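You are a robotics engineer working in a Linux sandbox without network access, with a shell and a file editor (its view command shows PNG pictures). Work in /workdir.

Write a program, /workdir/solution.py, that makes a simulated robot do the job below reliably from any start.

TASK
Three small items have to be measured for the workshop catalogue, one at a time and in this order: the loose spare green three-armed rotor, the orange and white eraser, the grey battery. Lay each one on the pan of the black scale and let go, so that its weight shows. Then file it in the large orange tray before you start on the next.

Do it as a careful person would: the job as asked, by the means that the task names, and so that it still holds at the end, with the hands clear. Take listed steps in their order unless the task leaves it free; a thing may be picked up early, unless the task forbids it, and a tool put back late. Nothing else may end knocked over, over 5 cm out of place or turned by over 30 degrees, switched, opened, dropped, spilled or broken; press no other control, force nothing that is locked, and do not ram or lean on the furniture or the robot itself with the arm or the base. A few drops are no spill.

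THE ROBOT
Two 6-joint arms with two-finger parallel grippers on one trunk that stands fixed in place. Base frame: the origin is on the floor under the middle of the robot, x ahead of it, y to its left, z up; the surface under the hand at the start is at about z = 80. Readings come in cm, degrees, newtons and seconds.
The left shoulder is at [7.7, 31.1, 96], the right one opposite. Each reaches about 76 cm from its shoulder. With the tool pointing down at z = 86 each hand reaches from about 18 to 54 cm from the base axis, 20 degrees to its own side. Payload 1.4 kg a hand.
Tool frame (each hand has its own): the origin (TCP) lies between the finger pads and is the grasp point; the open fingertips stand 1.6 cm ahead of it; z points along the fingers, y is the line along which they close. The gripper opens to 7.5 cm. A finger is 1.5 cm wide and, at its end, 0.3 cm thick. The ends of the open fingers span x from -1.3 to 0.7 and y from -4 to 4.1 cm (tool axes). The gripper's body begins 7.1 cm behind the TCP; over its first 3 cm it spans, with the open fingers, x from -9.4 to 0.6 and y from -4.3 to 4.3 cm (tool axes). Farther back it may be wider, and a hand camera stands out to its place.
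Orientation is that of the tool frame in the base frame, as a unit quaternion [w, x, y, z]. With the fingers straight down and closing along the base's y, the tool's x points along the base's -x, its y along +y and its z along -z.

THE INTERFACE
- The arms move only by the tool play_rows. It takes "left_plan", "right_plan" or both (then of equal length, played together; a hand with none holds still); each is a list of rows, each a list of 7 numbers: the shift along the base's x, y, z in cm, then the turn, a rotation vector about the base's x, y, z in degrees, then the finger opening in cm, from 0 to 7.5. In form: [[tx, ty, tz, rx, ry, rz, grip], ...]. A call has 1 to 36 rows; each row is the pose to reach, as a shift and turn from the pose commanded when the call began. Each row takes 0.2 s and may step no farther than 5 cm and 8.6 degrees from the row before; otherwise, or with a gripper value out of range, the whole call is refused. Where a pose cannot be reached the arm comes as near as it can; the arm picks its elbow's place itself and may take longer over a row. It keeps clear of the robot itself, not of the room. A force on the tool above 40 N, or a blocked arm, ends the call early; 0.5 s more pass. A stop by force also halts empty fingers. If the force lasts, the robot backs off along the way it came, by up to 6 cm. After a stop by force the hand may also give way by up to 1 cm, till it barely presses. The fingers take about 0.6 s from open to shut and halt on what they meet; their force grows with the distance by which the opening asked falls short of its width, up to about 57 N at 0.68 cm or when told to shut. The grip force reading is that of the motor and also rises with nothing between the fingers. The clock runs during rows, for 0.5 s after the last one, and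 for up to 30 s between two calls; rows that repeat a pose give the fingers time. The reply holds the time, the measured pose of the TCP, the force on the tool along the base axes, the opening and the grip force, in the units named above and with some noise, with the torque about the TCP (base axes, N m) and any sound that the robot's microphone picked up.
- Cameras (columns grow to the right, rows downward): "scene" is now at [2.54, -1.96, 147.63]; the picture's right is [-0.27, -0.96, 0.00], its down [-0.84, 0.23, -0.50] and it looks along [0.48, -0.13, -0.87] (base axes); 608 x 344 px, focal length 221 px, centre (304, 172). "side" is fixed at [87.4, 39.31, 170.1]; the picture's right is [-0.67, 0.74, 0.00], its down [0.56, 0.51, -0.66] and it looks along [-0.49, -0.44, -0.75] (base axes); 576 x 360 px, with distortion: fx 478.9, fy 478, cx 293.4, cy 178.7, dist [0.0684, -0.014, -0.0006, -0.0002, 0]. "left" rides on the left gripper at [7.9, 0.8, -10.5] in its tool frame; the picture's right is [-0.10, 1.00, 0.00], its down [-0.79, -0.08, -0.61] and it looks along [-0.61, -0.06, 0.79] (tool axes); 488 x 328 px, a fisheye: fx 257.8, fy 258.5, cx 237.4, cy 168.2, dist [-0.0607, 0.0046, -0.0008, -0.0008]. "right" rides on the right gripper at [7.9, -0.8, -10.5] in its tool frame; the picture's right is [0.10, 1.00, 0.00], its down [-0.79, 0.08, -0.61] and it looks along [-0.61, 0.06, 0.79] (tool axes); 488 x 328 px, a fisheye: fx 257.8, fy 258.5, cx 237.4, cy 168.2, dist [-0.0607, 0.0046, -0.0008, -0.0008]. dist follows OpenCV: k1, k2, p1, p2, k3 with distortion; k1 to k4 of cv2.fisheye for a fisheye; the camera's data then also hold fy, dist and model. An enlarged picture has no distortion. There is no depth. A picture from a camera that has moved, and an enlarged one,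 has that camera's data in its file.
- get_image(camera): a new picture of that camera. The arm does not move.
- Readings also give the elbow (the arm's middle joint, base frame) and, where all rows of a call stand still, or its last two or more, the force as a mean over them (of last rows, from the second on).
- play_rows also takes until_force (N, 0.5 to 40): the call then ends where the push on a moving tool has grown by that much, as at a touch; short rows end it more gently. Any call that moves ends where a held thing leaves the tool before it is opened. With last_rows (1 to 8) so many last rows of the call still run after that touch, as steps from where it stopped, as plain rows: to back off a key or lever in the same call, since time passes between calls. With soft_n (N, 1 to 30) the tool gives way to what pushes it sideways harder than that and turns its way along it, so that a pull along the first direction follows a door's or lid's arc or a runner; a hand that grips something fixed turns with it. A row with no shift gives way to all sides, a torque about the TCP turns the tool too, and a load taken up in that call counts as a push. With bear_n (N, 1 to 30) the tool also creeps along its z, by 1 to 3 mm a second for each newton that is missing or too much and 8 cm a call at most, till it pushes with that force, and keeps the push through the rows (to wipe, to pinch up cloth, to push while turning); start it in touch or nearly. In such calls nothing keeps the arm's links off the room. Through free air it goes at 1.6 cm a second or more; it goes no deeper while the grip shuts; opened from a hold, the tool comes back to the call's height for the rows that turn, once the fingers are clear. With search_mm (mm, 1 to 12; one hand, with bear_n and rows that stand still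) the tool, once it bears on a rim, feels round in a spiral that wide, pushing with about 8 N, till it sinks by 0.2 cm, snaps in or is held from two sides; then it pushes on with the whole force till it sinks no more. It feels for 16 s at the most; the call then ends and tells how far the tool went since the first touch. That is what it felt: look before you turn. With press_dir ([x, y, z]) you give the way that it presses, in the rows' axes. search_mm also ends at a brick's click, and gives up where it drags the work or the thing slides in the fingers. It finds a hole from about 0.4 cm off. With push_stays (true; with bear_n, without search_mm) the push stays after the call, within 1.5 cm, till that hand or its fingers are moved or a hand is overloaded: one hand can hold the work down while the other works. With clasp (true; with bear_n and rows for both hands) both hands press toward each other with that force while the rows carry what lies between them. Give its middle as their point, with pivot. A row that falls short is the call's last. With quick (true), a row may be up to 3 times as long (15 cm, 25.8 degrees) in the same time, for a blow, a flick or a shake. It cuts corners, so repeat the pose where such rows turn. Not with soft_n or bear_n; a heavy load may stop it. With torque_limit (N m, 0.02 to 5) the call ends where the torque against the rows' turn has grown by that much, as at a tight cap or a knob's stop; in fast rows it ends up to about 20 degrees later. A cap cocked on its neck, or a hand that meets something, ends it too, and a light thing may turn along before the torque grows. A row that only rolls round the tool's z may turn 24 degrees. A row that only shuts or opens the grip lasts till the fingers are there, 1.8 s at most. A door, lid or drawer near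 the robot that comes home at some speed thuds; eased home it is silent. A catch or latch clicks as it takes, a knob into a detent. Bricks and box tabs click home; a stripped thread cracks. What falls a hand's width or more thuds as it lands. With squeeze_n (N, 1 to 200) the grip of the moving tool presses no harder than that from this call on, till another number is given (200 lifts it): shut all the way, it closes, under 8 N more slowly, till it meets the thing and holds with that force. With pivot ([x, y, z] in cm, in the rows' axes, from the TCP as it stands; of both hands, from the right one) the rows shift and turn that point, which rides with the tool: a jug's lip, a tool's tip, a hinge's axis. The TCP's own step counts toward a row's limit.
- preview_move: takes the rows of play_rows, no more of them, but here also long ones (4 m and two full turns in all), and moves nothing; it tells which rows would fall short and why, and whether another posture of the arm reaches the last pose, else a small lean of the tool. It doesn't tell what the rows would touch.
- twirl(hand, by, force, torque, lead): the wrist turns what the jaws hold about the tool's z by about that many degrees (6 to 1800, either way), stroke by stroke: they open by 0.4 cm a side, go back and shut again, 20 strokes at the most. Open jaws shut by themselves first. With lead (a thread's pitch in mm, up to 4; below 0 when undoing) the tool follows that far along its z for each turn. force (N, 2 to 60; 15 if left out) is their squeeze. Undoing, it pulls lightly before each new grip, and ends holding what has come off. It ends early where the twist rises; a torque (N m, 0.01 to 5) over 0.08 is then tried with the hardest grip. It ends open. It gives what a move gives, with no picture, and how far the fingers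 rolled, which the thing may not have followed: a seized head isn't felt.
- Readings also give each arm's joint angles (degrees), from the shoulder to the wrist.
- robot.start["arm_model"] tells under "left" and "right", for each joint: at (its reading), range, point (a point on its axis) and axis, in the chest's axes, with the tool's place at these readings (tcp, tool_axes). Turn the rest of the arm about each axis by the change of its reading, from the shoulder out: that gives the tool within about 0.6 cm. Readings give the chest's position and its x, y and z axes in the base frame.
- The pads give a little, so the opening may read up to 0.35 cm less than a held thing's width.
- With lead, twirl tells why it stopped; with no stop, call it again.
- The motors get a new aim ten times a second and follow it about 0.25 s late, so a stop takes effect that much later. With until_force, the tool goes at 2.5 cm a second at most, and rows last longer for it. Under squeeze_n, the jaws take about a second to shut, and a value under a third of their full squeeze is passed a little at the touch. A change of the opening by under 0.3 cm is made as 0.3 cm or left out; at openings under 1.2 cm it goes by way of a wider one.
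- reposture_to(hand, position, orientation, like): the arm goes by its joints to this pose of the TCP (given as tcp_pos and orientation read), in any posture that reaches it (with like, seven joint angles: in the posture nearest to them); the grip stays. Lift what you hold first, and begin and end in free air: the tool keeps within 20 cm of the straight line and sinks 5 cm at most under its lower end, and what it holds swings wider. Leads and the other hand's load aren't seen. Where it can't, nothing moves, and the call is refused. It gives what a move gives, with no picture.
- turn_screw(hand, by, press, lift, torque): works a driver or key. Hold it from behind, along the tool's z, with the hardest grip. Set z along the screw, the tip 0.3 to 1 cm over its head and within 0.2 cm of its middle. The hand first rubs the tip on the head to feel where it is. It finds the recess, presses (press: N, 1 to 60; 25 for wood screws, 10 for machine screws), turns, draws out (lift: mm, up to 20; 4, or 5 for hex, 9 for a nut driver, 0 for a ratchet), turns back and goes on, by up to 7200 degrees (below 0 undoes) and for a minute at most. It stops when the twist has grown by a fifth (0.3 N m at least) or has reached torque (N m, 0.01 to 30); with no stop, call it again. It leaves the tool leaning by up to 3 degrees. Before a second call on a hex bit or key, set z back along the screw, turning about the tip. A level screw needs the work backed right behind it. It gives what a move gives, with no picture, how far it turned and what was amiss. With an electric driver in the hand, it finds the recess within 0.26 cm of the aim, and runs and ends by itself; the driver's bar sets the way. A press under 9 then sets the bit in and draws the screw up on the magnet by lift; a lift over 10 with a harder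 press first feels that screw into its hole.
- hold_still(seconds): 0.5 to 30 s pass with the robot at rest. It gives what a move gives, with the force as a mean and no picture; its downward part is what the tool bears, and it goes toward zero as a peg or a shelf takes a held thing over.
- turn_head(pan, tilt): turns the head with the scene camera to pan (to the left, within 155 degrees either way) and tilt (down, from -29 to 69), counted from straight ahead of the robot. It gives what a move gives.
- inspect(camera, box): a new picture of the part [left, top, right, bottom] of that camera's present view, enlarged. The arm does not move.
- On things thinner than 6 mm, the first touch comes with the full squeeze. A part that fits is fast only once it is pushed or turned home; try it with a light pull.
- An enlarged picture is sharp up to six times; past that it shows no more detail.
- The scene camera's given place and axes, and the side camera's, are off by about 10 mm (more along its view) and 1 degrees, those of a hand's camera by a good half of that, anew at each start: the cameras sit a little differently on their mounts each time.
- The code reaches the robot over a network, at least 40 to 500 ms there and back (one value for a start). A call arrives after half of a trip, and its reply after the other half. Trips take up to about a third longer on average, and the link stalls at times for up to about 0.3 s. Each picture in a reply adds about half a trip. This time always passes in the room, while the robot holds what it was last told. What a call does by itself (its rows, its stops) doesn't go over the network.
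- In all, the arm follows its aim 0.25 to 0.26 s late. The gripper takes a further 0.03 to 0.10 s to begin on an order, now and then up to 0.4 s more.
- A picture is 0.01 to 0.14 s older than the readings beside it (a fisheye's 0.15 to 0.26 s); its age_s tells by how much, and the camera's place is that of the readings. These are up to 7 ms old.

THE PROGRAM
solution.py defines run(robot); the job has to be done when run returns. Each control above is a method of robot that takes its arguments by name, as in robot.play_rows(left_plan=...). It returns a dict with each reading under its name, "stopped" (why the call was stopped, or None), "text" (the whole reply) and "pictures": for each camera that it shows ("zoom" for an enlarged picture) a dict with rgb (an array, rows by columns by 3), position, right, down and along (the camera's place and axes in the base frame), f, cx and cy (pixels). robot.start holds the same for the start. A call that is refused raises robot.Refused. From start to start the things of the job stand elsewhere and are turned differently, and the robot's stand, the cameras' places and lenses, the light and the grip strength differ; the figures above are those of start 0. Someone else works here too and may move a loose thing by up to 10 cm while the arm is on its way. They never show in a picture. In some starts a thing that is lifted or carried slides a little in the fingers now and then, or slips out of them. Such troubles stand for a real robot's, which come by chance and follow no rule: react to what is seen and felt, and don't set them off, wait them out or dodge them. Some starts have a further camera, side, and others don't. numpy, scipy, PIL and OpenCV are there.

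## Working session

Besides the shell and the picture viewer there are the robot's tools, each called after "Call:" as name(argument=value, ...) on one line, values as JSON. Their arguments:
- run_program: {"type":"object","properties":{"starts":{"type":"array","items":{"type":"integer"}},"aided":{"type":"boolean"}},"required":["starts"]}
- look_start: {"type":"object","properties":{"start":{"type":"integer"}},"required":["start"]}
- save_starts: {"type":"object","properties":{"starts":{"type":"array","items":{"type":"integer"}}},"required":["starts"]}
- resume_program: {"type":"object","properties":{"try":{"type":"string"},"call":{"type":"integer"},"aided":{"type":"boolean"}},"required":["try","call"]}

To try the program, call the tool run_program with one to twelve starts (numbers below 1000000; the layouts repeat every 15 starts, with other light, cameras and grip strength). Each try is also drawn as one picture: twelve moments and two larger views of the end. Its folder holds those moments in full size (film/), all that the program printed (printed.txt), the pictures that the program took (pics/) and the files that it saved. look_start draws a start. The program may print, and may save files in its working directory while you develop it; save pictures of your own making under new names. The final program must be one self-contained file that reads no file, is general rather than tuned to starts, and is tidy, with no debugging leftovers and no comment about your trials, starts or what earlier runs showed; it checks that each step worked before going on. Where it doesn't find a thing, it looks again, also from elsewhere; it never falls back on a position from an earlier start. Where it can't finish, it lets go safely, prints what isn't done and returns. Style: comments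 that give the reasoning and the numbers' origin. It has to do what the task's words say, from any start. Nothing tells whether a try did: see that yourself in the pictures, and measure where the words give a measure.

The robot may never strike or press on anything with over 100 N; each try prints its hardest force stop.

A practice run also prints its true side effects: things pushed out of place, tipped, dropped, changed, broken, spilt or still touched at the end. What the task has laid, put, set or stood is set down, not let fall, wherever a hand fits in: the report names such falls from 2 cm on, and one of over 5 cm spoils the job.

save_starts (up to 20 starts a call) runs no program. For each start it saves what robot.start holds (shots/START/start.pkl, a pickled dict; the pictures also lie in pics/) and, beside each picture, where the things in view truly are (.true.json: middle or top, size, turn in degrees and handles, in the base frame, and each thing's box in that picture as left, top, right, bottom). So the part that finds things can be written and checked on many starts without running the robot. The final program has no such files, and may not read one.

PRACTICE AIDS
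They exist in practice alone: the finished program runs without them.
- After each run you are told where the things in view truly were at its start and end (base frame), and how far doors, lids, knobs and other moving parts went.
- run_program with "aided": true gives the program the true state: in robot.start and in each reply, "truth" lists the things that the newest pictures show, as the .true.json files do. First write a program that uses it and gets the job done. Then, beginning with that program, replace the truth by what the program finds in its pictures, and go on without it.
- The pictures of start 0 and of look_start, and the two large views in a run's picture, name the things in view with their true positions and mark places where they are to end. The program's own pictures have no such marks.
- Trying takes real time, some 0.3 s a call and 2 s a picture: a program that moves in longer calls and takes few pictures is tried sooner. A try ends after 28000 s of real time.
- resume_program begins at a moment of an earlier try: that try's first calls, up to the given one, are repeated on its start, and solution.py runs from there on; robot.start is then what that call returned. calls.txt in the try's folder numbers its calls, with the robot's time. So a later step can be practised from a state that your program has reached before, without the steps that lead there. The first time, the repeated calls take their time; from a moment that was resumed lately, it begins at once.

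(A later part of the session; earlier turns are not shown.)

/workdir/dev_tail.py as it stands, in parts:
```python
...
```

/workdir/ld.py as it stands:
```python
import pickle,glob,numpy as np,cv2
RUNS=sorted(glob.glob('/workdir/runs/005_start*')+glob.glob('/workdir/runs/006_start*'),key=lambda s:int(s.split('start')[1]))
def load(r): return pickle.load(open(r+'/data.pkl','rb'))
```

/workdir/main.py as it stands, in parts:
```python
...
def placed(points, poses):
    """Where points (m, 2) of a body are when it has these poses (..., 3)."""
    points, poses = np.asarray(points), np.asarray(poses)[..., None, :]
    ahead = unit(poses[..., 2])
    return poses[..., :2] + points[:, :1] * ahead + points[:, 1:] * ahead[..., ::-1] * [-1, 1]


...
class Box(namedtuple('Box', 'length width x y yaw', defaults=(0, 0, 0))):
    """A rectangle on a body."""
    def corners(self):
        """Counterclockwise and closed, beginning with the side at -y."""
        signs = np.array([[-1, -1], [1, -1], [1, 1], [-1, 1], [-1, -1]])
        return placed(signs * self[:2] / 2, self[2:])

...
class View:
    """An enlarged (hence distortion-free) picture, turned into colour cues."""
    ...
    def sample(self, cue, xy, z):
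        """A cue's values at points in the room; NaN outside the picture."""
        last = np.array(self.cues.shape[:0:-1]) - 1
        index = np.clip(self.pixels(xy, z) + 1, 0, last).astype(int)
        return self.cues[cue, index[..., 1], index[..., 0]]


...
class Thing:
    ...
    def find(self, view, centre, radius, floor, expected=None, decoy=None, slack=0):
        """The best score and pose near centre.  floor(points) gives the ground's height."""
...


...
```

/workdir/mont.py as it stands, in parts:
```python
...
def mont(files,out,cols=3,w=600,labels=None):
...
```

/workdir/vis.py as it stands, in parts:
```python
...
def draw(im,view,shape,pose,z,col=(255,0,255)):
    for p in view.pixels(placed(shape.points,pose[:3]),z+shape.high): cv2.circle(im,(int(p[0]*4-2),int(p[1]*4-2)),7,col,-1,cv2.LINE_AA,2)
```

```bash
    [Box(6.2, 2.2)], period=360, grid=0.45, mark=(2, 0, 2.2), least=0.86, width=2.2,
    holds=along(0, -1, 1, -2, 2))

BATTERY = Item(
    'battery', [Line(Box(4.3, 1).corners(), PALE, 0.4, 0.8)], [Box(4.4, 1)],
    period=180, grid=0.4, mark=(0, 0, 1.3), least=0.86, width=1.0, holds=along(0, -1.2, 1.2))

ITEMS = (ROTOR, ERASER, BATTERY)

# The scale's x runs from its display to its maker's name.
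READOUT = Box(2.7, 6, -8.3)
BUTTON = Box(2, 2, -8.6, -5.5)
LOGO = (9.4, 0, 90)     # white on black, and as large as the battery
SCALE = Place(
    'scale', [Line(Box(22, 17).corners(), DARK, 0, 1.8), Line(READOUT.corners(), PALE, 1.8, 1.8)],
    [Box(22, 17)], period=360, grid=1.0, mark=(0, 0, 16), least=0.68,
    area=Box(14, 14.6, 1.8), floor=1.8, pull=0.4)
DISPLAY = Thing(
    'display', [Line(Box(*READOUT[:2]).corners(), PALE, 0, 0)], [],
    period=180, grid=0.3, mark=(0, 2.3, 2), least=0.7)

# Things are filed away from the tray's middle, which leaves room for the next.
TRAY = Place(
    'tray', [Line(Box(20, 14).corners(), ORANGE, 0, 1.6)], [Box(20, 14)],
    period=180, grid=1.0, mark=(0, 0, 14), least=0.76,
    area=Box(19.4, 13.4), floor=0.2, pull=-0.25)


def floor_under(points, poses):
    """The height of the bench, pan or tray floor under these points."""
    heights = np.full(np.shape(points)[:-1], BENCH)
    for place in (TRAY, SCALE):
        if place in poses:
            heights = np.where(place.gap(poses[place], points) < 0, BENCH + place.floor, heights)
    return heights


def flat(height):
    return lambda points: np.full(np.shape(points)[:-1], height)


def shows_weight(view, scale):
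    """Whether the display shows a number other than 0, the only one to begin with a 0."""
    height = BENCH + SCALE.floor
    expected = compose(scale, READOUT[2:])
    score, pose = DISPLAY.find(view, expected, 4, flat(height), expected)
    if score < DISPLAY.least:
        return False
    pose[2] = expected[2] + wrap(pose[2] - expected[2], 180)
    # An upright copy of the display without its frame, at 20 pixels a centimetre.
    right, down = np.meshgrid(np.arange(-2.6, 2.6, 0.05), np.arange(-1.1, 1.1, 0.05))
    points = placed(-np.c_[down.ravel(), right.ravel()], pose)
    dark = np.nan_to_num(view.sample(DARK, points, height)).reshape(down.shape)
    ink = (dark > (np.median(dark) + np.percentile(dark, 97)) / 2).astype(np.uint8)
    contours = cv2.findContours(ink, cv2.RETR_LIST, cv2.CHAIN_APPROX_SIMPLE)[0]
    # Digits are 1.4 cm tall, and only a 0 has a hole of over half that height.
    boxes = sorted(box for box in map(cv2.boundingRect, contours) if box[3] > 16)
    if not boxes:
        return False
    left, _, width, _ = boxes[0]
    return not any(box[0] + box[2] < left + width for box in boxes[1:])


# ---------------------------------------------------------------- the arms

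TIP = np.array([-0.1, 0, 1.6])      # between the fingertips, in the tool frame
APEX = np.array([0.3, 0, 1.6])      # their corner that is uppermost in the hand's picture
LEANS = (15, 22, 29, 35)            # fingers tilted forward: more reach, but a lower camera
SQUEEZE = 25                        # N: ample for things of some 20 g, and mild on the eraser


def attitude(yaw, lean):
    """Fingers down and leaning toward yaw, closing level and across that direction."""
    return Rotation.from_euler('yz', [180 - lean, yaw], degrees=True).as_matrix()


class Arm:
    """One arm.  Its joints are soft, so every move starts from where it is read to be."""

    def __init__(self, robot, side):
        self.robot, self.side = robot, side
        self.reading = start = robot.start
        self.outward = 1 if side == 'left' else -1
        self.opening = float(np.clip(self.width(), 0, 7.5))
        self.parked = False
        self.origin = None              # where the thing in the hand was picked up
        self.mount = np.zeros(2)        # the camera's error, to the right and down in its picture
        self.sag = 0.4                  # by how much the fingertips are lower than they are read
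        model = start['arm_model'][side]
        joints = [i for i, (low, high) in enumerate(model['range']) if high > low]
        chest, chest_axes = np.array(start['chest position']), np.array(start['chest axes'])
        self.rest = np.array(model['at'])[joints]
        # Some degrees short of each stop, and 20 short of a straight elbow.
        self.limits = np.array(model['range'])[joints].T + [[5, 5, 20, 4, 5, 8], [-5, -5, -5, -4, -5, -8]]
        self.points = chest + np.array(model['point'])[joints] @ chest_axes
        self.axes = np.array(model['axis'])[joints] @ chest_axes
        self.axes /= np.linalg.norm(self.axes, axis=1)[:, None]
        self.rest_tcp = chest + np.array(model['tcp']) @ chest_axes
        self.rest_tool = (np.array(model['tool_axes']) @ chest_axes).T
        self.shoulder = self.points[0, :2]

    # What it can reach

    def bearing(self, points):
        away = points[..., :2] - self.shoulder
        return np.degrees(np.arctan2(away[..., 1], away[..., 0]))

    def forward(self, angles):
        """The TCP, the tool's axes, and a point and the axis of each joint."""
        turn, shift, points, axes = np.eye(3), np.zeros(3), [], []
        joints = Rotation.from_rotvec(self.axes * (angles - self.rest)[:, None], degrees=True)
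        for joint, point, axis in zip(joints.as_matrix(), self.points, self.axes):
            points.append(turn @ point + shift)
            axes.append(turn @ axis)
            shift = shift + turn @ (point - joint @ point)
            turn = turn @ joint
        return turn @ self.rest_tcp + shift, turn @ self.rest_tool, np.array(points), np.array(axes)

    def elbow(self, aim, height, lean):
        """The elbow's bend with the fingertips there (damped least squares), or None."""
        tool = attitude(aim[2], lean)
        tcp = np.r_[aim[:2], height] - tool @ TIP
        angles = self.rest.copy()
        angles[0] += (self.bearing(aim) - self.bearing(self.points[3])) * self.axes[0, 2]
        angles[5] = 0
        for _ in range(14):
            at, turned, points, axes = self.forward(angles)
            # An error in attitude counts as on a lever of 20 cm, about the hand's length.
            error = np.r_[tcp - at, 20 * Rotation.from_matrix(tool @ turned.T).as_rotvec()]
            if np.linalg.norm(error) < 0.15:
                return angles[2]
            slope = np.vstack([np.cross(axes, at - points).T, 20 * axes.T])
            step = np.degrees(np.linalg.solve(slope.T @ slope + 0.5 * np.eye(6), slope.T @ error))
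            angles = np.clip(angles + step * min(1, 40 / np.abs(step).max()), *self.limits)
        return None

    def strain(self, aims):
        """A quick cost for poses of the hand: far out or with a twisted wrist is worse."""
        twist = np.abs(wrap(aims[..., 2] - self.bearing(aims)))
        distance = np.linalg.norm(aims[..., :2] - self.shoulder, axis=-1)
        cost = twist / 90 + np.maximum(distance - 45, 0) / 10
        return np.where((twist > 108) | (distance > 66), np.inf, cost)

    def stretch(self, aim, heights, lean):
        """The cost of an elbow bent less than 50 degrees, which holds a height badly."""
        bends = [self.elbow(aim, height, lean) for height in heights]
        return np.inf if None in bends else max(50 - min(bends), 0) / 10

    # What it reads and sees

    def tool(self):
        w, x, y, z = self.reading[self.side + '_orientation']
        return np.array(self.reading[self.side + '_tcp_pos']), Rotation.from_quat([x, y, z, w]).as_matrix()

    def tip(self):
        tcp, tool = self.tool()
        return tcp + tool @ TIP

    def pose(self):
        """The fingertips' place and yaw; the yaw is counted on from the arm's bearing."""
        tip, tool = self.tip(), self.tool()[1]
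        yaw = np.degrees(np.arctan2(-tool[0, 1], tool[1, 1]))
        return np.r_[tip[:2], self.bearing(tip) + wrap(yaw - self.bearing(tip))]

    def lean(self):
        fingers = self.tool()[1][:, 2]
        return np.degrees(np.arctan2(fingers[:2] @ unit(self.pose()[2]), -fingers[2]))

    def width(self):
        return self.reading[self.side + '_gripper_width']

    def holding(self):
        return self.opening == 0 and self.width() > 0.3     # half the thinnest item

    def view(self, half=0.46):
        """The part of the fisheye's picture round the fingertips; half is in radians."""
        lens = self.robot.start['pictures'][self.side]
        centre = np.array([lens['cx'], lens['cy'] - 0.155 * lens['f']])
        box = np.clip([centre - half * lens['f'], centre + half * lens['f']], 0, lens['rgb'].shape[1::-1])
        reply = self.robot.inspect(camera=self.side, box=box.astype(int).ravel().tolist())
        return View(reply['pictures']['zoom'], self.mount)

    def calibrate(self):
        """Find the shut fingertips, a dark wedge, in the picture: the camera sits up to
        half a centimetre off its given place.  Returns whether they were found."""
        self.grip(0)
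        view = self.view()
        tcp, tool = self.tool()
        apex = tcp + tool @ APEX
        column, row = nominal = view.pixels(apex[:2], apex[2])
        scale = view.focal / ((apex - view.position) @ view.axes[2])     # pixels a centimetre
        dark = view.cues[DARK, 1:-1, 1:-1]
        inside = int(row + 3.5 * scale), int(column)
        ground = np.median(dark[:int(row)])
        regions = cv2.connectedComponents((dark > (dark[inside] + ground) / 2).astype(np.uint8))[1]
        rows, columns = np.nonzero(regions == regions[inside])
        end = columns[rows < rows.min() + 0.3 * scale]
        error = (nominal - [end.mean(), rows.min()]) / scale
        if dark[inside] - ground < 1 or np.ptp(end) > scale or np.abs(error).max() > 1.3:
            return False
        self.mount = self.mount - error
        return True

    # How it moves

    def play(self, rows, **options):
        plan = [[*map(float, row), self.opening] for row in rows]
        try:
            self.reading = self.robot.play_rows(**{self.side + '_plan': plan}, **options)
        except self.robot.Refused as refusal:
            raise Setback(f'a move was refused: {refusal}') from None
        if self.reading['stopped']:
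            raise Setback(f'the {self.side} arm stopped: {self.reading["stopped"]}')

    def grip(self, opening):
        self.opening = float(opening)
        # The row is repeated since fingers that rub on the ground are slow to get there.
        self.play([np.zeros(6)] * 3, squeeze_n=SQUEEZE)

    def go(self, aim, height, lean, step=3.5, rows=24):
        """Take the fingertips there in a straight line, in calls of at most so many rows.
        The height is made good in every call, so short calls keep a carried thing level."""
        self.parked = False
        goal = np.r_[aim[:2], self.bearing(aim) + wrap(aim[2] - self.bearing(aim)), lean, height]
        for _ in range(30):
            tcp, tool = self.tool()
            now = np.r_[self.pose(), self.lean(), self.tip()[2]]
            way = goal - now
            # 6 degrees of yaw with 3 of lean stay under the 8.6 allowed for a row.
            needed = 2 + int(max(np.linalg.norm(way[[0, 1, 4]]) / step, abs(way[2]) / 6, abs(way[3]) / 3))
            count, plan = min(needed, rows), []
            for i in range(1, count + 1):
                x, y, yaw, tilt, z = now + way * i / [needed, needed, needed, needed, count]
                turned = attitude(yaw, tilt)
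                plan.append([*([x, y, z] - turned @ TIP - tcp),
                             *Rotation.from_matrix(turned @ tool.T).as_rotvec(degrees=True)])
            self.play(plan)
            if needed <= rows:
                return
        raise Setback(f'the {self.side} hand did not get there')

    def shift(self, way):
        count = max(2, 1 + int(np.linalg.norm(way)))
        self.play([[*(np.array(way) * (i + 1) / count), 0, 0, 0] for i in range(count)])

    def rise(self, height):
        """Straight up.  Friction swallows 1 to 2.5 cm of a command, hence the repeats."""
        for _ in range(4):
            if self.tip()[2] < height - 0.3:
                self.shift([0, 0, height - self.tip()[2]])

    def descend(self, aim, height):
        """Down through free air, steering for the aim."""
        for _ in range(6):
            tip = self.tip()
            if tip[2] > height + 0.25:
                self.shift([*(aim[:2] - tip[:2]), max(height - tip[2], -1.5)])

    def land(self, aim, floor):
        """Down in steps of 0.4 cm until the hand stays behind, then ease off.

        The force reading is too full of friction to tell a touch, but the height does.
        The arm gives about 4 N a centimetre: a lag of 0.6 cm means a touch where one is
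        due, while higher up it must exceed the 2 cm that friction alone can cause."""
        lag = 0
        for _ in range(20):
            tip = self.tip()
            # Only sideways steering: steering outward would disturb the height.
            across = unit(self.bearing(tip) + 90)
            steer = 0 if lag else np.clip((aim[:2] - tip[:2]) @ across, -0.3, 0.3)
            self.shift([*(steer * across), -0.4])
            sunk = tip[2] - self.tip()[2]
            lag = 0 if sunk > 0.25 else lag + 0.4 - sunk
            if lag > (0.6 if self.tip()[2] < floor + 0.9 else 2.0):
                return self.shift([0, 0, 0.5 + 0.6 * lag])
            if self.tip()[2] < floor - 1.5:
                break
        raise Setback(f'the {self.side} hand felt no ground')

    def set_down(self, aim, floor):
        self.descend(aim, floor + 2.2)
        self.land(aim, floor)
        self.grip(self.width() + 1.6)

    def park(self):
        """Out to the side and 16 cm up, which leaves the head camera a free view."""
        if not self.parked:
            self.rise(BENCH + 7)
            self.go(np.array([26, 52 * self.outward, 20 * self.outward]), BENCH + 16, LEANS[0], step=4)
            self.parked = True


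# ---------------------------------------------------------------- the job

# Things are carried 4.2 cm over the bench: 2 cm clear of the scale and the tray's rim,
# and too low to come to harm if they slip out.
CARRY = BENCH + 4.2
LOOK, CLOSE_LOOK = 7.0, 3.2     # fingertips over the ground for the hand camera's looks
MARGINS = (1.4, 1.0, 0.7)       # room between an open finger and the item, as space allows

Plan = namedtuple('Plan', 'cost arm lean hold margin spot')


def finger_marks(item, hold, margin):
    """Points, in the item's frame, on the ground that the fingers need."""
    out = item.width / 2 + np.linspace(0.3, margin + 0.5, 4)
    return placed([(x, side * y) for x in (-0.6, 0.6) for side in (-1, 1) for y in out], hold)


class Job:
    def __init__(self, robot):
        self.robot = robot
        self.arms = [Arm(robot, 'left'), Arm(robot, 'right')]
        self.cameras = {}       # the last whole picture of each camera that stands still
        self.poses = {}         # what the last survey found, as the head camera places it
        self.known = {}         # where each thing was last seen or left
        self.tried = {}         # where each item lay when a hand last went for it
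        self.offsets = []       # (arm, place, where that arm finds what the head sees there)
        self.weighed, self.filed = set(), set()

    # Looking

    def zoom(self, camera, point, height, half):
        """A view of `half` cm to either side of a point."""
        lens = self.cameras[camera]
        ray = np.array([lens['right'], lens['down'], lens['along']]) @ (np.r_[point[:2], height] - lens['position'])
        size = np.array(lens['rgb'].shape[1::-1])
        centre = [lens['cx'], lens['cy']] + lens['f'] * ray[:2] / ray[2]
        extent = lens['f'] * half / ray[2] * size / size[0]
        box = np.clip([centre - extent, centre + extent], 0, size).astype(int)
        return View(self.robot.inspect(camera=camera, box=box.ravel().tolist())['pictures']['zoom'])

    def viewpoints(self):
        """Sets of views of the bench, each with its middle; later ones only on demand."""
        tiles = [np.array([40, y]) for y in (27, -5, -36)]    # overlapping by a tray's length
        for camera in ('scene', 'scene', 'side'):
            if camera in self.cameras:
                yield [(self.zoom(camera, tile, BENCH, 37), tile) for tile in tiles]
        for arm in self.arms:
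            views = []
            for y in (35, 10):
                arm.go(np.array([36, y * arm.outward, 0]), BENCH + 15, LEANS[0])
                views.append((arm.view(half=0.8), np.array([42, y * arm.outward])))
            arm.park()
            yield views

    def search(self, views):
        seen = {}
        for thing in (SCALE, TRAY) + ITEMS:
            floor = (lambda points: floor_under(points, seen)) if thing in ITEMS else flat(BENCH)
            decoy = compose(seen[SCALE], LOGO) if thing is BATTERY and SCALE in seen else None
            score, pose = max((thing.find(view, middle, 30, floor, self.known.get(thing), decoy)
                               for view, middle in views), key=lambda result: result[0])
            if score >= thing.least:
                seen[thing] = pose
        return seen

    def survey(self):
        """Find the scale, the tray and the item whose turn it is, and the others if they show."""
        needed = [SCALE, TRAY] + [item for item in ITEMS if item not in self.filed][:1]
        self.poses = found = {}
        for views in self.viewpoints():
            seen = self.search(views)
            # Each camera is off by its own few centimetres; things that two of them see tell by how much.
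            shifts = [found[thing][:2] - seen[thing][:2] for thing in seen if thing in found]
            for thing in seen:
                found.setdefault(thing, seen[thing] + [*np.median(shifts or [(0, 0)], 0), 0])
            missing = [thing.name for thing in needed if thing not in found]
            if not missing:
                self.known.update(found)
                return
        raise Setback('cannot find the ' + ' or the '.join(missing))

    def lies_in(self, item, place):
        # 0.4 cm is the doubt in the two poses.
        return place.area.gap(self.poses[place], placed(item.footprint, self.poses[item])).max() < 0.4

    def next_move(self):
        """The first item that is not yet weighed and filed, and where it has to go."""
        for item in ITEMS:
            if item not in self.poses:
                if item in self.filed:      # the tray's near wall can hide it
                    continue
                self.survey()
            if item not in self.weighed and self.lies_in(item, SCALE):
                readout = compose(self.poses[SCALE], READOUT[2:])
                if shows_weight(self.zoom('scene', readout, BENCH + SCALE.floor, 15), self.poses[SCALE]):
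                    self.weighed.add(item)
            if item not in self.weighed:
                return item, SCALE
            if not self.lies_in(item, TRAY):
                self.filed.discard(item)
                return item, TRAY
            self.filed.add(item)
        return None

    def offset(self, arm, pose):
        """From the head camera's pose of a thing to the arm's: up to 4 cm, mostly the
        camera's error.  The nearest grasp tells it, one by the same arm for choice."""
        if not self.offsets:
            return np.zeros(3)
        return min(reversed(self.offsets), key=lambda entry: np.linalg.norm(entry[1] - pose[:2])
                   + 30 * (entry[0] is not arm))[2]

    # Planning

    def room(self, item, points, floor):
        """The distance from sets of points (..., m, 2) to what stands up from that floor."""
        gaps = [other.gap(self.poses[other], points) for other in ITEMS
                if other is not item and other in self.poses]
        gaps.append(np.abs(TRAY.area.gap(self.poses[TRAY], points) - 0.15) - 0.15)     # its wall
        if floor < BENCH + SCALE.floor:
            gaps.append(SCALE.gap(self.poses[SCALE], points))
        else:   # The tare button must not be touched, so it gets a berth of its own.
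            gaps.append(BUTTON.gap(self.poses[SCALE], points) - 0.8)
        return np.min(gaps, 0).min(-1)

    def spots(self, item, hold, place):
        """Poses for the item in a place, and what each costs."""
        middle = compose(self.poses[place], place.area[2:])
        grid = np.mgrid[-8:9, -5:6].reshape(2, -1).T
        poses = np.concatenate([np.c_[placed(grid, middle), np.full(len(grid), yaw)]
                                for yaw in range(0, 360, 15)])
        points = placed(np.vstack([item.footprint, finger_marks(item, hold, 0.8)]), poses)
        inside = -place.area.gap(self.poses[place], points).max(-1)
        poses, points, inside = poses[inside > 0.5], points[inside > 0.5], inside[inside > 0.5]
        # A thing lands within some 2 cm of its aim, so that much is kept from the edge.
        costs = (3 * np.maximum(2.3 - inside, 0)
                 + 3 * np.maximum(1.5 - self.room(item, points, BENCH + place.floor), 0)
                 + place.pull * np.linalg.norm(poses[:, :2] - middle[:2], axis=1))
        if place is SCALE and item is not ROTOR:
            # Pointing away from the robot it suits either hand, and cannot roll off the bench.
            costs += 2 * np.abs(unit(poses[:, 2])[:, 1])
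        return poses, costs - costs.min()

    def best_spot(self, arm, lean, hold, place, spots, bound=np.inf):
        """The cheapest of the spots that this arm reaches, if it costs less than bound."""
        poses, costs = spots
        aims = compose(poses, hold) + self.offset(arm, self.poses[place])
        costs = costs + arm.strain(aims)
        spot = None
        for i in np.argsort(costs)[:150]:
            if costs[i] >= bound:
                break
            cost = costs[i] + arm.stretch(aims[i], [CARRY], lean)
            if cost < bound:
                bound, spot = cost, poses[i]
        return bound, spot

    def plan(self, item, place):
        """Choose the arm, the hold and the spot.  One lean serves at both ends, so that
        the item is laid as flat as it lay."""
        pose = self.poses[item]
        floor = float(floor_under(pose[:2], self.poses))
        best = Plan(np.inf, *[None] * 5)
        for hold, hold_cost in item.holds:
            # The fingers come down within some 0.8 cm of their aim.
            cramp, margin = min(
                (1.5 * (MARGINS[0] - margin) + 8 * max(0.8 - self.room(
                    item, placed(finger_marks(item, hold, margin), pose), floor), 0), margin)
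                for margin in MARGINS)
            if hold_cost + cramp >= best.cost:
                continue
            spots = self.spots(item, hold, place)
            for arm in self.arms:
                aim = compose(pose, hold) + self.offset(arm, pose)
                for lean in LEANS:
                    cost = hold_cost + cramp + (lean - LEANS[0]) / 10 + arm.strain(aim)
                    if cost < best.cost:
                        cost += arm.stretch(aim, [floor, floor + LOOK], lean)
                    if cost < best.cost:
                        rest, spot = self.best_spot(arm, lean, hold, place, spots, best.cost - cost)
                        if spot is not None:
                            best = Plan(cost + rest, arm, lean, hold, margin, spot)
        return best if best.arm else None

    # Handling

    @staticmethod
    def sight(arm, item, expected, floor, limit):
        """The item's pose as the hand's camera sees it, if within limit of the expected."""
        # The search is for the item's mark, which may lie 2 cm from its middle.
        score, pose = item.find(arm.view(), expected, limit + 3, flat(floor), expected, slack=0.5)
        # The fingers hide up to half of the rotor, and shade the other two.
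        if score < item.least - 0.1 or not item.close(pose, expected, limit, 25):
            raise Setback(f'the {item.name} is not where it was')
        return np.r_[pose[:2], expected[2] + wrap(pose[2] - expected[2], item.period)]

    def pick(self, item, plan):
        arm, lean, hold = plan.arm, plan.lean, plan.hold
        listed = self.poses[item]
        floor = float(floor_under(listed[:2], self.poses))
        # An item more than 3 cm off was moved, which voids the plan, unless the head camera
        # has now seen it twice at the same place: then the error is that camera's.
        steady = item in self.tried and item.close(listed, self.tried[item], 0.7, 10)
        self.tried[item] = listed
        pose = listed + self.offset(arm, listed)
        arm.opening = item.width + 2 * plan.margin
        arm.go(compose(pose, hold), floor + LOOK + 1.5, lean)
        arm.go(compose(pose, hold), floor + LOOK, lean)
        pose = self.sight(arm, item, pose, floor + arm.sag, 6 if steady else 3)
        for _ in range(5):
            arm.go(compose(pose, hold), floor + CLOSE_LOOK + 1.5, lean, step=2)
            arm.descend(compose(pose, hold), floor + CLOSE_LOOK)
            pose = self.sight(arm, item, pose, floor + arm.sag, 2)
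            aim = compose(pose, hold)
            if np.any(np.abs(relative(aim, arm.pose())) > [1.2, 0.9, 8]):
                continue
            arm.descend(aim, floor + 2.2)
            arm.land(aim, floor)
            # The fingertips now stand on the ground, so their height is the ground's.
            ground = arm.tip()[2]
            pose = self.sight(arm, item, pose, ground, 2.5)
            ahead, aside, _ = np.abs(relative(compose(pose, hold), arm.pose()))
            if aside < plan.margin - 0.15:      # no finger stands on the item
                arm.sag = float(np.clip(ground - floor, -0.3, 1.3))
                if ahead < 1.0:
                    break
            arm.rise(floor + CLOSE_LOOK + 1.5)
        else:
            raise Setback(f'the fingers did not get round the {item.name}')
        self.offsets.append((arm, listed[:2], np.r_[pose[:2] - listed[:2], 0]))
        arm.origin = arm.pose(), floor, lean
        arm.grip(0)
        # The pads give, so a width may read 0.35 cm short; more than is due means two things.
        if not arm.holding() or arm.width() > item.width + 0.6:
            arm.grip(item.width + 2 * plan.margin)
            raise Setback(f'the {item.name} was not gripped')
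        arm.rise(CARRY + arm.sag / 2)

    def has_moved(self, place):
        """Look for the place past the arm that hovers over it, and note it if it has moved."""
        old = self.poses[place]
        score, new = place.find(self.zoom('scene', old, BENCH, 34), old, 18, flat(BENCH), old)
        if score < place.least or place.close(new, old, 1.2, 8):
            return False
        new[2] = old[2] + wrap(new[2] - old[2], place.period)
        for thing, pose in self.poses.items():
            if thing is place or place.gap(old, pose[:2]) < 0:     # what lies in it went along
                self.known[thing] = self.poses[thing] = compose(new, relative(pose, old))
        return True

    def lay(self, item, plan, place):
        arm, lean, hold, spot = plan.arm, plan.lean, plan.hold, plan.spot
        for _ in range(4):
            aim = compose(spot, hold) + self.offset(arm, spot)
            for _ in range(2):      # the second move makes good what the first fell short
                arm.go(aim, CARRY + arm.sag / 2, lean, step=2, rows=5)
            if not arm.holding():
                raise Setback(f'the {item.name} slipped out')
            if not self.has_moved(place):
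                if np.linalg.norm(arm.pose()[:2] - aim[:2]) > 1.5:
                    break
                self.known[item] = spot
                return arm.set_down(aim, BENCH + place.floor)
            spot = self.best_spot(arm, lean, hold, place, self.spots(item, hold, place))[1]
            if spot is None:
                break
        raise Setback(f'the {item.name} could not be brought to the {place.name}')

    def carry(self, item, place):
        plan = self.plan(item, place)
        if plan is None and place is TRAY and not self.lies_in(item, SCALE):
            # No one arm reaches both ends; the pan, which both reach, serves as a stage.
            place, plan = SCALE, self.plan(item, SCALE)
        if plan is None:
            raise Setback(f'no arm can take the {item.name} to the {place.name}')
        self.pick(item, plan)
        try:
            self.lay(item, plan, place)
        except Setback:
            self.known[item] = plan.arm.pose() - self.offset(plan.arm, plan.arm.pose())
            raise

    def withdraw(self):
        """Put back whatever a hand still holds, and park both."""
        for arm in self.arms:
            if arm.holding() and arm.origin:
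                aim, floor, lean = arm.origin
                arm.rise(CARRY)
                arm.go(aim, CARRY + arm.sag / 2, lean, step=2, rows=5)
                arm.set_down(aim, floor)
            arm.park()

    def prepare(self):
        self.withdraw()
        # Straight ahead and 60 degrees down, the head has all of the bench in view.
        self.robot.turn_head(pan=0, tilt=60)
        self.cameras['scene'] = self.robot.get_image(camera='scene')['pictures']['scene']
        if 'side' in self.robot.start['pictures']:
            self.cameras['side'] = self.robot.start['pictures']['side']
        for arm in self.arms:
            # The fingertips need a light ground behind them; try further in over the bench.
            for y in (45, 35, 25):
                arm.go(np.array([28, y * arm.outward, 0]), BENCH + 14, LEANS[0])
                if arm.calibrate():
                    break

    def work(self):
        # Six moves and a last look do the job; the other rounds are for setbacks.
        for _ in range(24):
            try:
                if not self.cameras:
                    self.prepare()
                self.withdraw()
                self.survey()
                move = self.next_move()
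                if move is None:
                    return
                self.carry(*move)
            except Setback as setback:
                print(f'Looking again: {setback}.')

    def finish(self):
        for _ in range(3):
            try:
                self.withdraw()
                break
            except Setback as setback:
                print(f'While withdrawing: {setback}.')
        for item in ITEMS:
            if item not in self.weighed:
                print(f'Not done: the {item.name} is neither weighed nor filed.')
            elif item not in self.filed:
                print(f'Not done: the {item.name} is weighed, but not seen in the tray.')
        if len(self.filed) == len(ITEMS):
            print('All three items are weighed and filed.')


def run(robot):
    job = Job(robot)
    try:
        job.work()
    finally:
        job.finish()
E
cat > dev_tail.py <<'E'

# ======== development logging (not part of the final program)
import pickle as _pk, time as _t, builtins as _b
_LOG=[]; _DATA=[]; _TRACE=[]; _J={}
def _l(*a): _LOG.append('%6.1f '%_J.get('t',0)+' '.join(str(np.round(x,2).tolist()) if isinstance(x,(np.ndarray,float,np.floating)) else str(x) for x in a))
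def print(*a): _l('PRINT',*a); _b.print(*a)
_NAMES=dict(rotor='spare printed rotor without magnets',eraser='eraser',battery='grey battery',scale='bench scale pan',tray='orange block tray')
def _truth(name):
    for t in _J.get('truth') or []:
        if t['name']==_NAMES[name]: return np.r_[t.get('centre') or t['top'],t['yaw'],t.get('tilt',0)]
class _Robot:
    def __init__(s,r): s._r=r; s.start=r.start; s.Refused=r.Refused; _J['truth']=r.start.get('truth')
    def __getattr__(s,n):
        f=getattr(s._r,n)
        def g(**k):
            r=f(**k); _J['n']=_J.get('n',0)+1
            if 'time' in r: _J['t']=r['time']
            if r.get('truth'): _J['truth']=r['truth']
            if n=='inspect': _J['pic']=r['pictures']['zoom']; _J['cam']=k['camera']; _DATA.append(dict(cam=k['camera'],pic=_J['pic'],truth=r.get('truth'),fits=[],t=_J.get('t'),n=_J['n']))
            if n=='play_rows': _TRACE.append((k,{a:b for a,b in r.items() if a not in('pictures',)}))
            return r
        return g
def _wrap(cls,name,after):
    f=getattr(cls,name)
    def g(*a,**k):
        t0=_t.process_time(); r=f(*a,**k); after(r,_t.process_time()-t0,*a,**k); return r
    setattr(cls,name,g)
def _vi(r,dt,s,pic,mount=(0,0)): s._d=_DATA[-1]; s._d['mount']=np.array(mount)
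_wrap(View,'__init__',_vi)
def _fi(r,dt,s,view,centre,radius,floor,expected=None,decoy=None,slack=0):
    view._d['fits'].append(dict(name=s.name,score=float(r[0]),pose=r[1],floor=None if r[1] is None else float(floor(r[1][:2])),expected=expected,radius=radius))
    if radius<25: _l('   find',s.name,view._d['cam'],'#%d'%[id(d) for d in _DATA].index(id(view._d)),float(r[0]),r[1],'d',None if r[1] is None else np.r_[r[1][:2]-expected[:2],wrap(r[1][2]-expected[2],s.period)])
_wrap(Thing,'find',_fi)
def _se(r,dt,s,views):
    sc={}
    for v,_ in views:
        for f in v._d['fits']: sc[f['name']]=max(sc.get(f['name'],0),round(f['score'],2))
    _l('search %.1fs call %d'%(dt,_J['n']),sc)
    for t,p in r.items():
        if t in ITEMS: _l('      ',t.name,p,'vs known',None if t not in s.known else np.r_[p[:2]-s.known[t][:2],wrap(p[2]-s.known[t][2],t.period)],'true',_truth(t.name))
_wrap(Job,'search',_se)
_wrap(Job,'plan',lambda r,dt,s,i,p:_l('PLAN %.1fs'%dt,i.name,p.name,*([] if r is None else ['cost',float(r.cost),r.arm.side,'lean',r.lean,'hold',np.array(r.hold,float),'margin',r.margin,'spot',r.spot,'local',relative(r.spot,s.poses[p])])))
_wrap(Arm,'calibrate',lambda r,dt,s:_l('calibrate',s.side,r,s.mount,'#%d'%(len(_DATA)-1)))
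_wrap(Arm,'land',lambda r,dt,s,aim,floor:_l('   landed',relative(aim,s.pose()),'z',s.tip()[2]-floor,'elbow',s.reading[s.side+'_joint angles'][3]))
_wrap(Arm,'grip',lambda r,dt,s,o:_l('   grip',float(o),'->',s.width(),'z',s.tip()[2]))
_wrap(Job,'pick',lambda r,dt,s,i,p:_l('   picked offset',s.offsets[-1][2],'sag',p.arm.sag,'tip',p.arm.tip(),'true',_truth(i.name)))
_sw=shows_weight
def shows_weight(v,sc):
    r=_sw(v,sc); _l('   weight shows',r); return r
_run=run
def run(robot):
    try: _run(_Robot(robot))
    finally:
        open('log.txt','w').write('\n'.join(_LOG)+'\n'); _pk.dump(_DATA,open('data.pkl','wb')); _pk.dump(_TRACE,open('trace.pkl','wb'))
E
cat > build.sh <<'E'
cat main.py dev_tail.py > solution.py && python3 -c "import solution"
E
sh build.sh; cat > t6.py <<'E'
from ld import *; import main as M; from vis import truth
np.set_printoptions(precision=2,suppress=True,linewidth=160)
for r in RUNS:
    d=load(r)
    if not d: continue
    out=[]
    v=M.View(d[2]['pic']); sc,S=M.SCALE.find(v,np.array([42,-5]),30,M.flat(80))
    s,p=M.BATTERY.find(v,M.compose(S,M.LOGO),3,M.flat(81.8)); s2,p2=M.DISPLAY.find(v,M.compose(S,M.READOUT[2:]),4,M.flat(81.8))
    for x in d:
        if x['tag'].startswith('on pan') or x is d[2]:
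            v=M.View(x['pic']); out.append(M.shows_weight(v,S))
    occ=[]
    for x in d:
        if x['tag'].startswith('arm over'):
            v=M.View(x['pic']); k='scale' if M.np.linalg.norm(x['pic']['cx']-304)<1e9 and x['reading']['left_tcp_pos'][1]<30 else 'tray'
            P=M.SCALE if k=='scale' else M.TRAY
            ref=S if k=='scale' else P.find(M.View(d[3]['pic']),np.array([42,-35]),30,M.flat(80))[1]
            a,b=P.find(v,ref,18,M.flat(80),ref); occ.append('%s %.2f/%.1f'%(k[0],a,np.linalg.norm(b[:2]-ref[:2])))
    print(r.split('_')[-1],'logo',M.relative(p,S)[:2],'disp',M.relative(p2,S)[:2],'%.2f'%s2,''.join('TF'[not o] for o in out),*occ)
E
python3 t6.py
```

```text
start0 logo [ 8.73 -0.55] disp [-8.4   0.13] 1.00 FTTT s 0.82/0.5 t 1.03/0.3 s 0.76/0.3 t 1.13/0.3 s 0.78/0.5 t 0.93/1.1
start1 logo [ 9.03 -0.02] disp [-8.51 -0.08] 1.00 FTTT s 0.99/0.1 t 0.88/0.2 s 0.76/0.2 t 1.13/0.2 s 0.95/0.0 t 1.03/0.2
start2 logo [8.88 0.31] disp [-8.29  0.  ] 1.00 FTTT s 0.86/0.3 t 0.84/0.4 s 0.75/0.2 t 1.06/0.1 s 0.85/0.3 t 1.09/0.1
start3 logo [8.33 0.02] disp [-8.59  0.18] 1.00 FTTT s 0.80/0.2 t 1.18/0.1 t 1.17/0.1 s 0.72/0.2 t 1.04/0.1 s 0.82/0.2 t 1.06/0.3
start4 logo [9.09 0.17] disp [-8.54  0.  ] 1.00 FTTT s 0.99/0.1 t 1.10/0.1 s 0.72/0.8 t 1.01/0.4 t 1.08/0.3 s 0.86/0.1 t 0.90/0.1
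start5 logo [8.65 0.22] disp [-8.45  0.1 ] 1.00 FTTT s 1.03/0.1 t 0.94/0.2 s 1.00/0.3 t 1.00/0.3 s 0.98/0.1 t 1.14/0.2 t 1.13/0.6
start6 logo [8.97 0.14] disp [-8.44 -0.09] 1.00 FTTT s 0.85/0.2 s 0.81/0.2 t 0.84/0.3 s 0.80/0.2 t 1.05/0.3 s 0.87/0.1 t 0.78/0.4
start7 logo [ 8.9  -0.39] disp [-8.55 -0.02] 1.00 FTT s 0.78/0.3 t 0.77/0.5 s 0.85/0.4
start8 logo [8.35 0.11] disp [-8.62  0.05] 1.00 FTTT s 0.83/0.2 t 0.95/0.2 s 0.74/0.0 t 1.18/0.2 s 0.84/0.0 t 0.91/0.4
start9 logo [8.87 0.07] disp [-8.46 -0.04] 1.00 FTTT s 1.02/0.1 t 0.93/0.3 t 0.93/0.1 t 0.93/0.2 s 0.86/0.5 t 1.03/0.1 s 0.87/0.1 t 1.13/0.1
start11 logo [9.16 0.06] disp [-8.58  0.03] 1.00 FTTT s 0.81/0.0 t 0.78/7.1 s 0.98/0.6 t 1.11/0.3 s 1.03/0.5 t 1.07/0.1
```

```bash
cd /workdir && cat > t7.py <<'E'
from ld import *; import main as M; from vis import draw; from mont import mont
ims=[];lab=[]
for r,n in ((RUNS[10],1),(RUNS[7],1),(RUNS[0],5),(RUNS[6],6),(RUNS[4],2),(RUNS[3],3)):
    d=load(r); x=[x for x in d if x['tag'].startswith('arm over')][n]; v=M.View(x['pic'])
    P,ref=(M.SCALE,M.SCALE.find(M.View(d[2]['pic']),np.array([42,-5]),30,M.flat(80))[1]) if x['reading']['left_tcp_pos'][1]<30 else (M.TRAY,M.TRAY.find(M.View(d[3]['pic']),np.array([42,-35]),30,M.flat(80))[1])
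    a,b=P.find(v,ref,18,M.flat(80),ref); im=x['pic']['rgb'][...,::-1].copy(); draw(im,v,P,b,80); draw(im,v,P,ref,80,(255,255,0)); ims.append(im); lab.append('%.2f'%a)
mont(ims,'v/t.png',3,608,lab)
E
python3 t7.py
```

```text
(no output)
```

View /workdir/v/t.png

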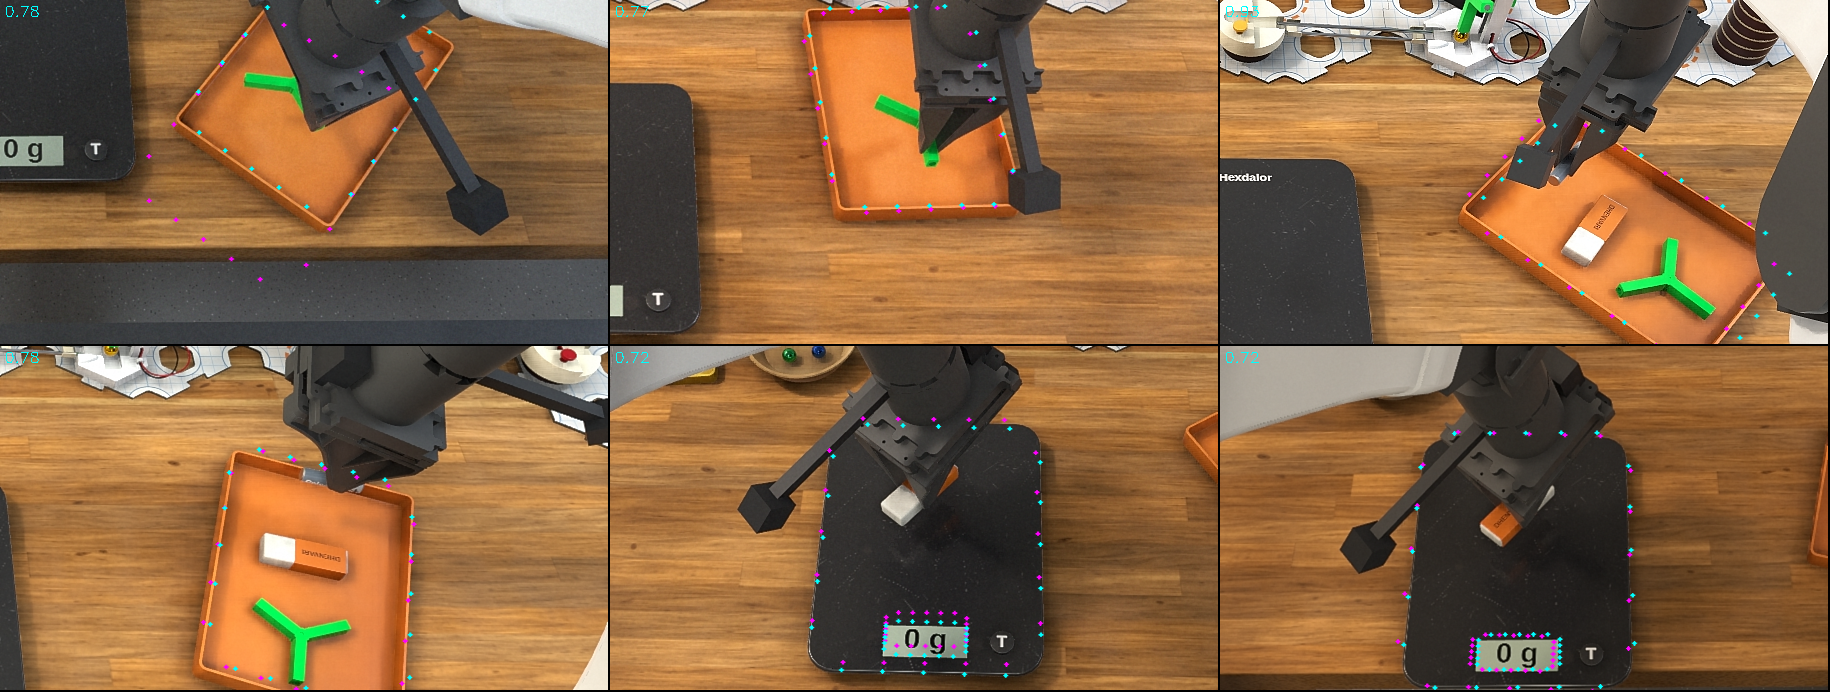

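```bash
cd /workdir && cat > t8.py <<'E'
from ld import *; import main as M
import glob
np.set_printoptions(precision=2,suppress=True,linewidth=160)
for r in RUNS:
    d=load(r)
    if not d: continue
    v=M.View(d[3]['pic']); s,p=M.TRAY.find(v,np.array([42,-35]),30,M.flat(80))
    def h(box,z):
        c=box.corners(); pts=np.concatenate([np.linspace(a,b,30) for a,b in zip(c[:-1],c[1:])]); x=v.sample(M.ORANGE,M.placed(pts,p),z)*.07
        return np.nanpercentile(x[x>.1],[10,50,90])
    print(r.split('_')[-1],'tray rim',h(M.Box(19.4,13.4),81),'floor',h(M.Box(15,9),80),'wood',h(M.Box(23,17),80.5), d[3]['pic']['rgb'][...,0].mean().round())
E
python3 t8.py
```

```text
start0 tray rim [0.48 0.51 0.53] floor [0.47 0.48 0.5 ] wood [0.38 0.39 0.41] 155.0
start1 tray rim [0.48 0.49 0.51] floor [0.47 0.48 0.48] wood [0.37 0.38 0.4 ] 131.0
start2 tray rim [0.49 0.52 0.53] floor [0.5  0.51 0.52] wood [0.39 0.4  0.41] 160.0
start3 tray rim [0.5  0.51 0.53] floor [0.51 0.51 0.52] wood [0.39 0.4  0.42] 134.0
start4 tray rim [0.48 0.5  0.51] floor [0.49 0.49 0.5 ] wood [0.37 0.39 0.41] 138.0
start5 tray rim [0.46 0.48 0.49] floor [0.46 0.47 0.48] wood [0.33 0.35 0.37] 133.0
start6 tray rim [0.49 0.51 0.52] floor [0.46 0.5  0.52] wood [0.38 0.39 0.41] 172.0
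start7 tray rim [0.49 0.51 0.55] floor [0.49 0.49 0.5 ] wood [0.36 0.41 0.43] 157.0
start8 tray rim [0.49 0.51 0.52] floor [0.49 0.5  0.51] wood [0.38 0.39 0.41] 145.0
start9 tray rim [0.48 0.5  0.52] floor [0.44 0.45 0.47] wood [0.37 0.38 0.4 ] 175.0
start11 tray rim [0.47 0.49 0.5 ] floor [0.46 0.47 0.48] wood [0.35 0.37 0.39] 144.0
```

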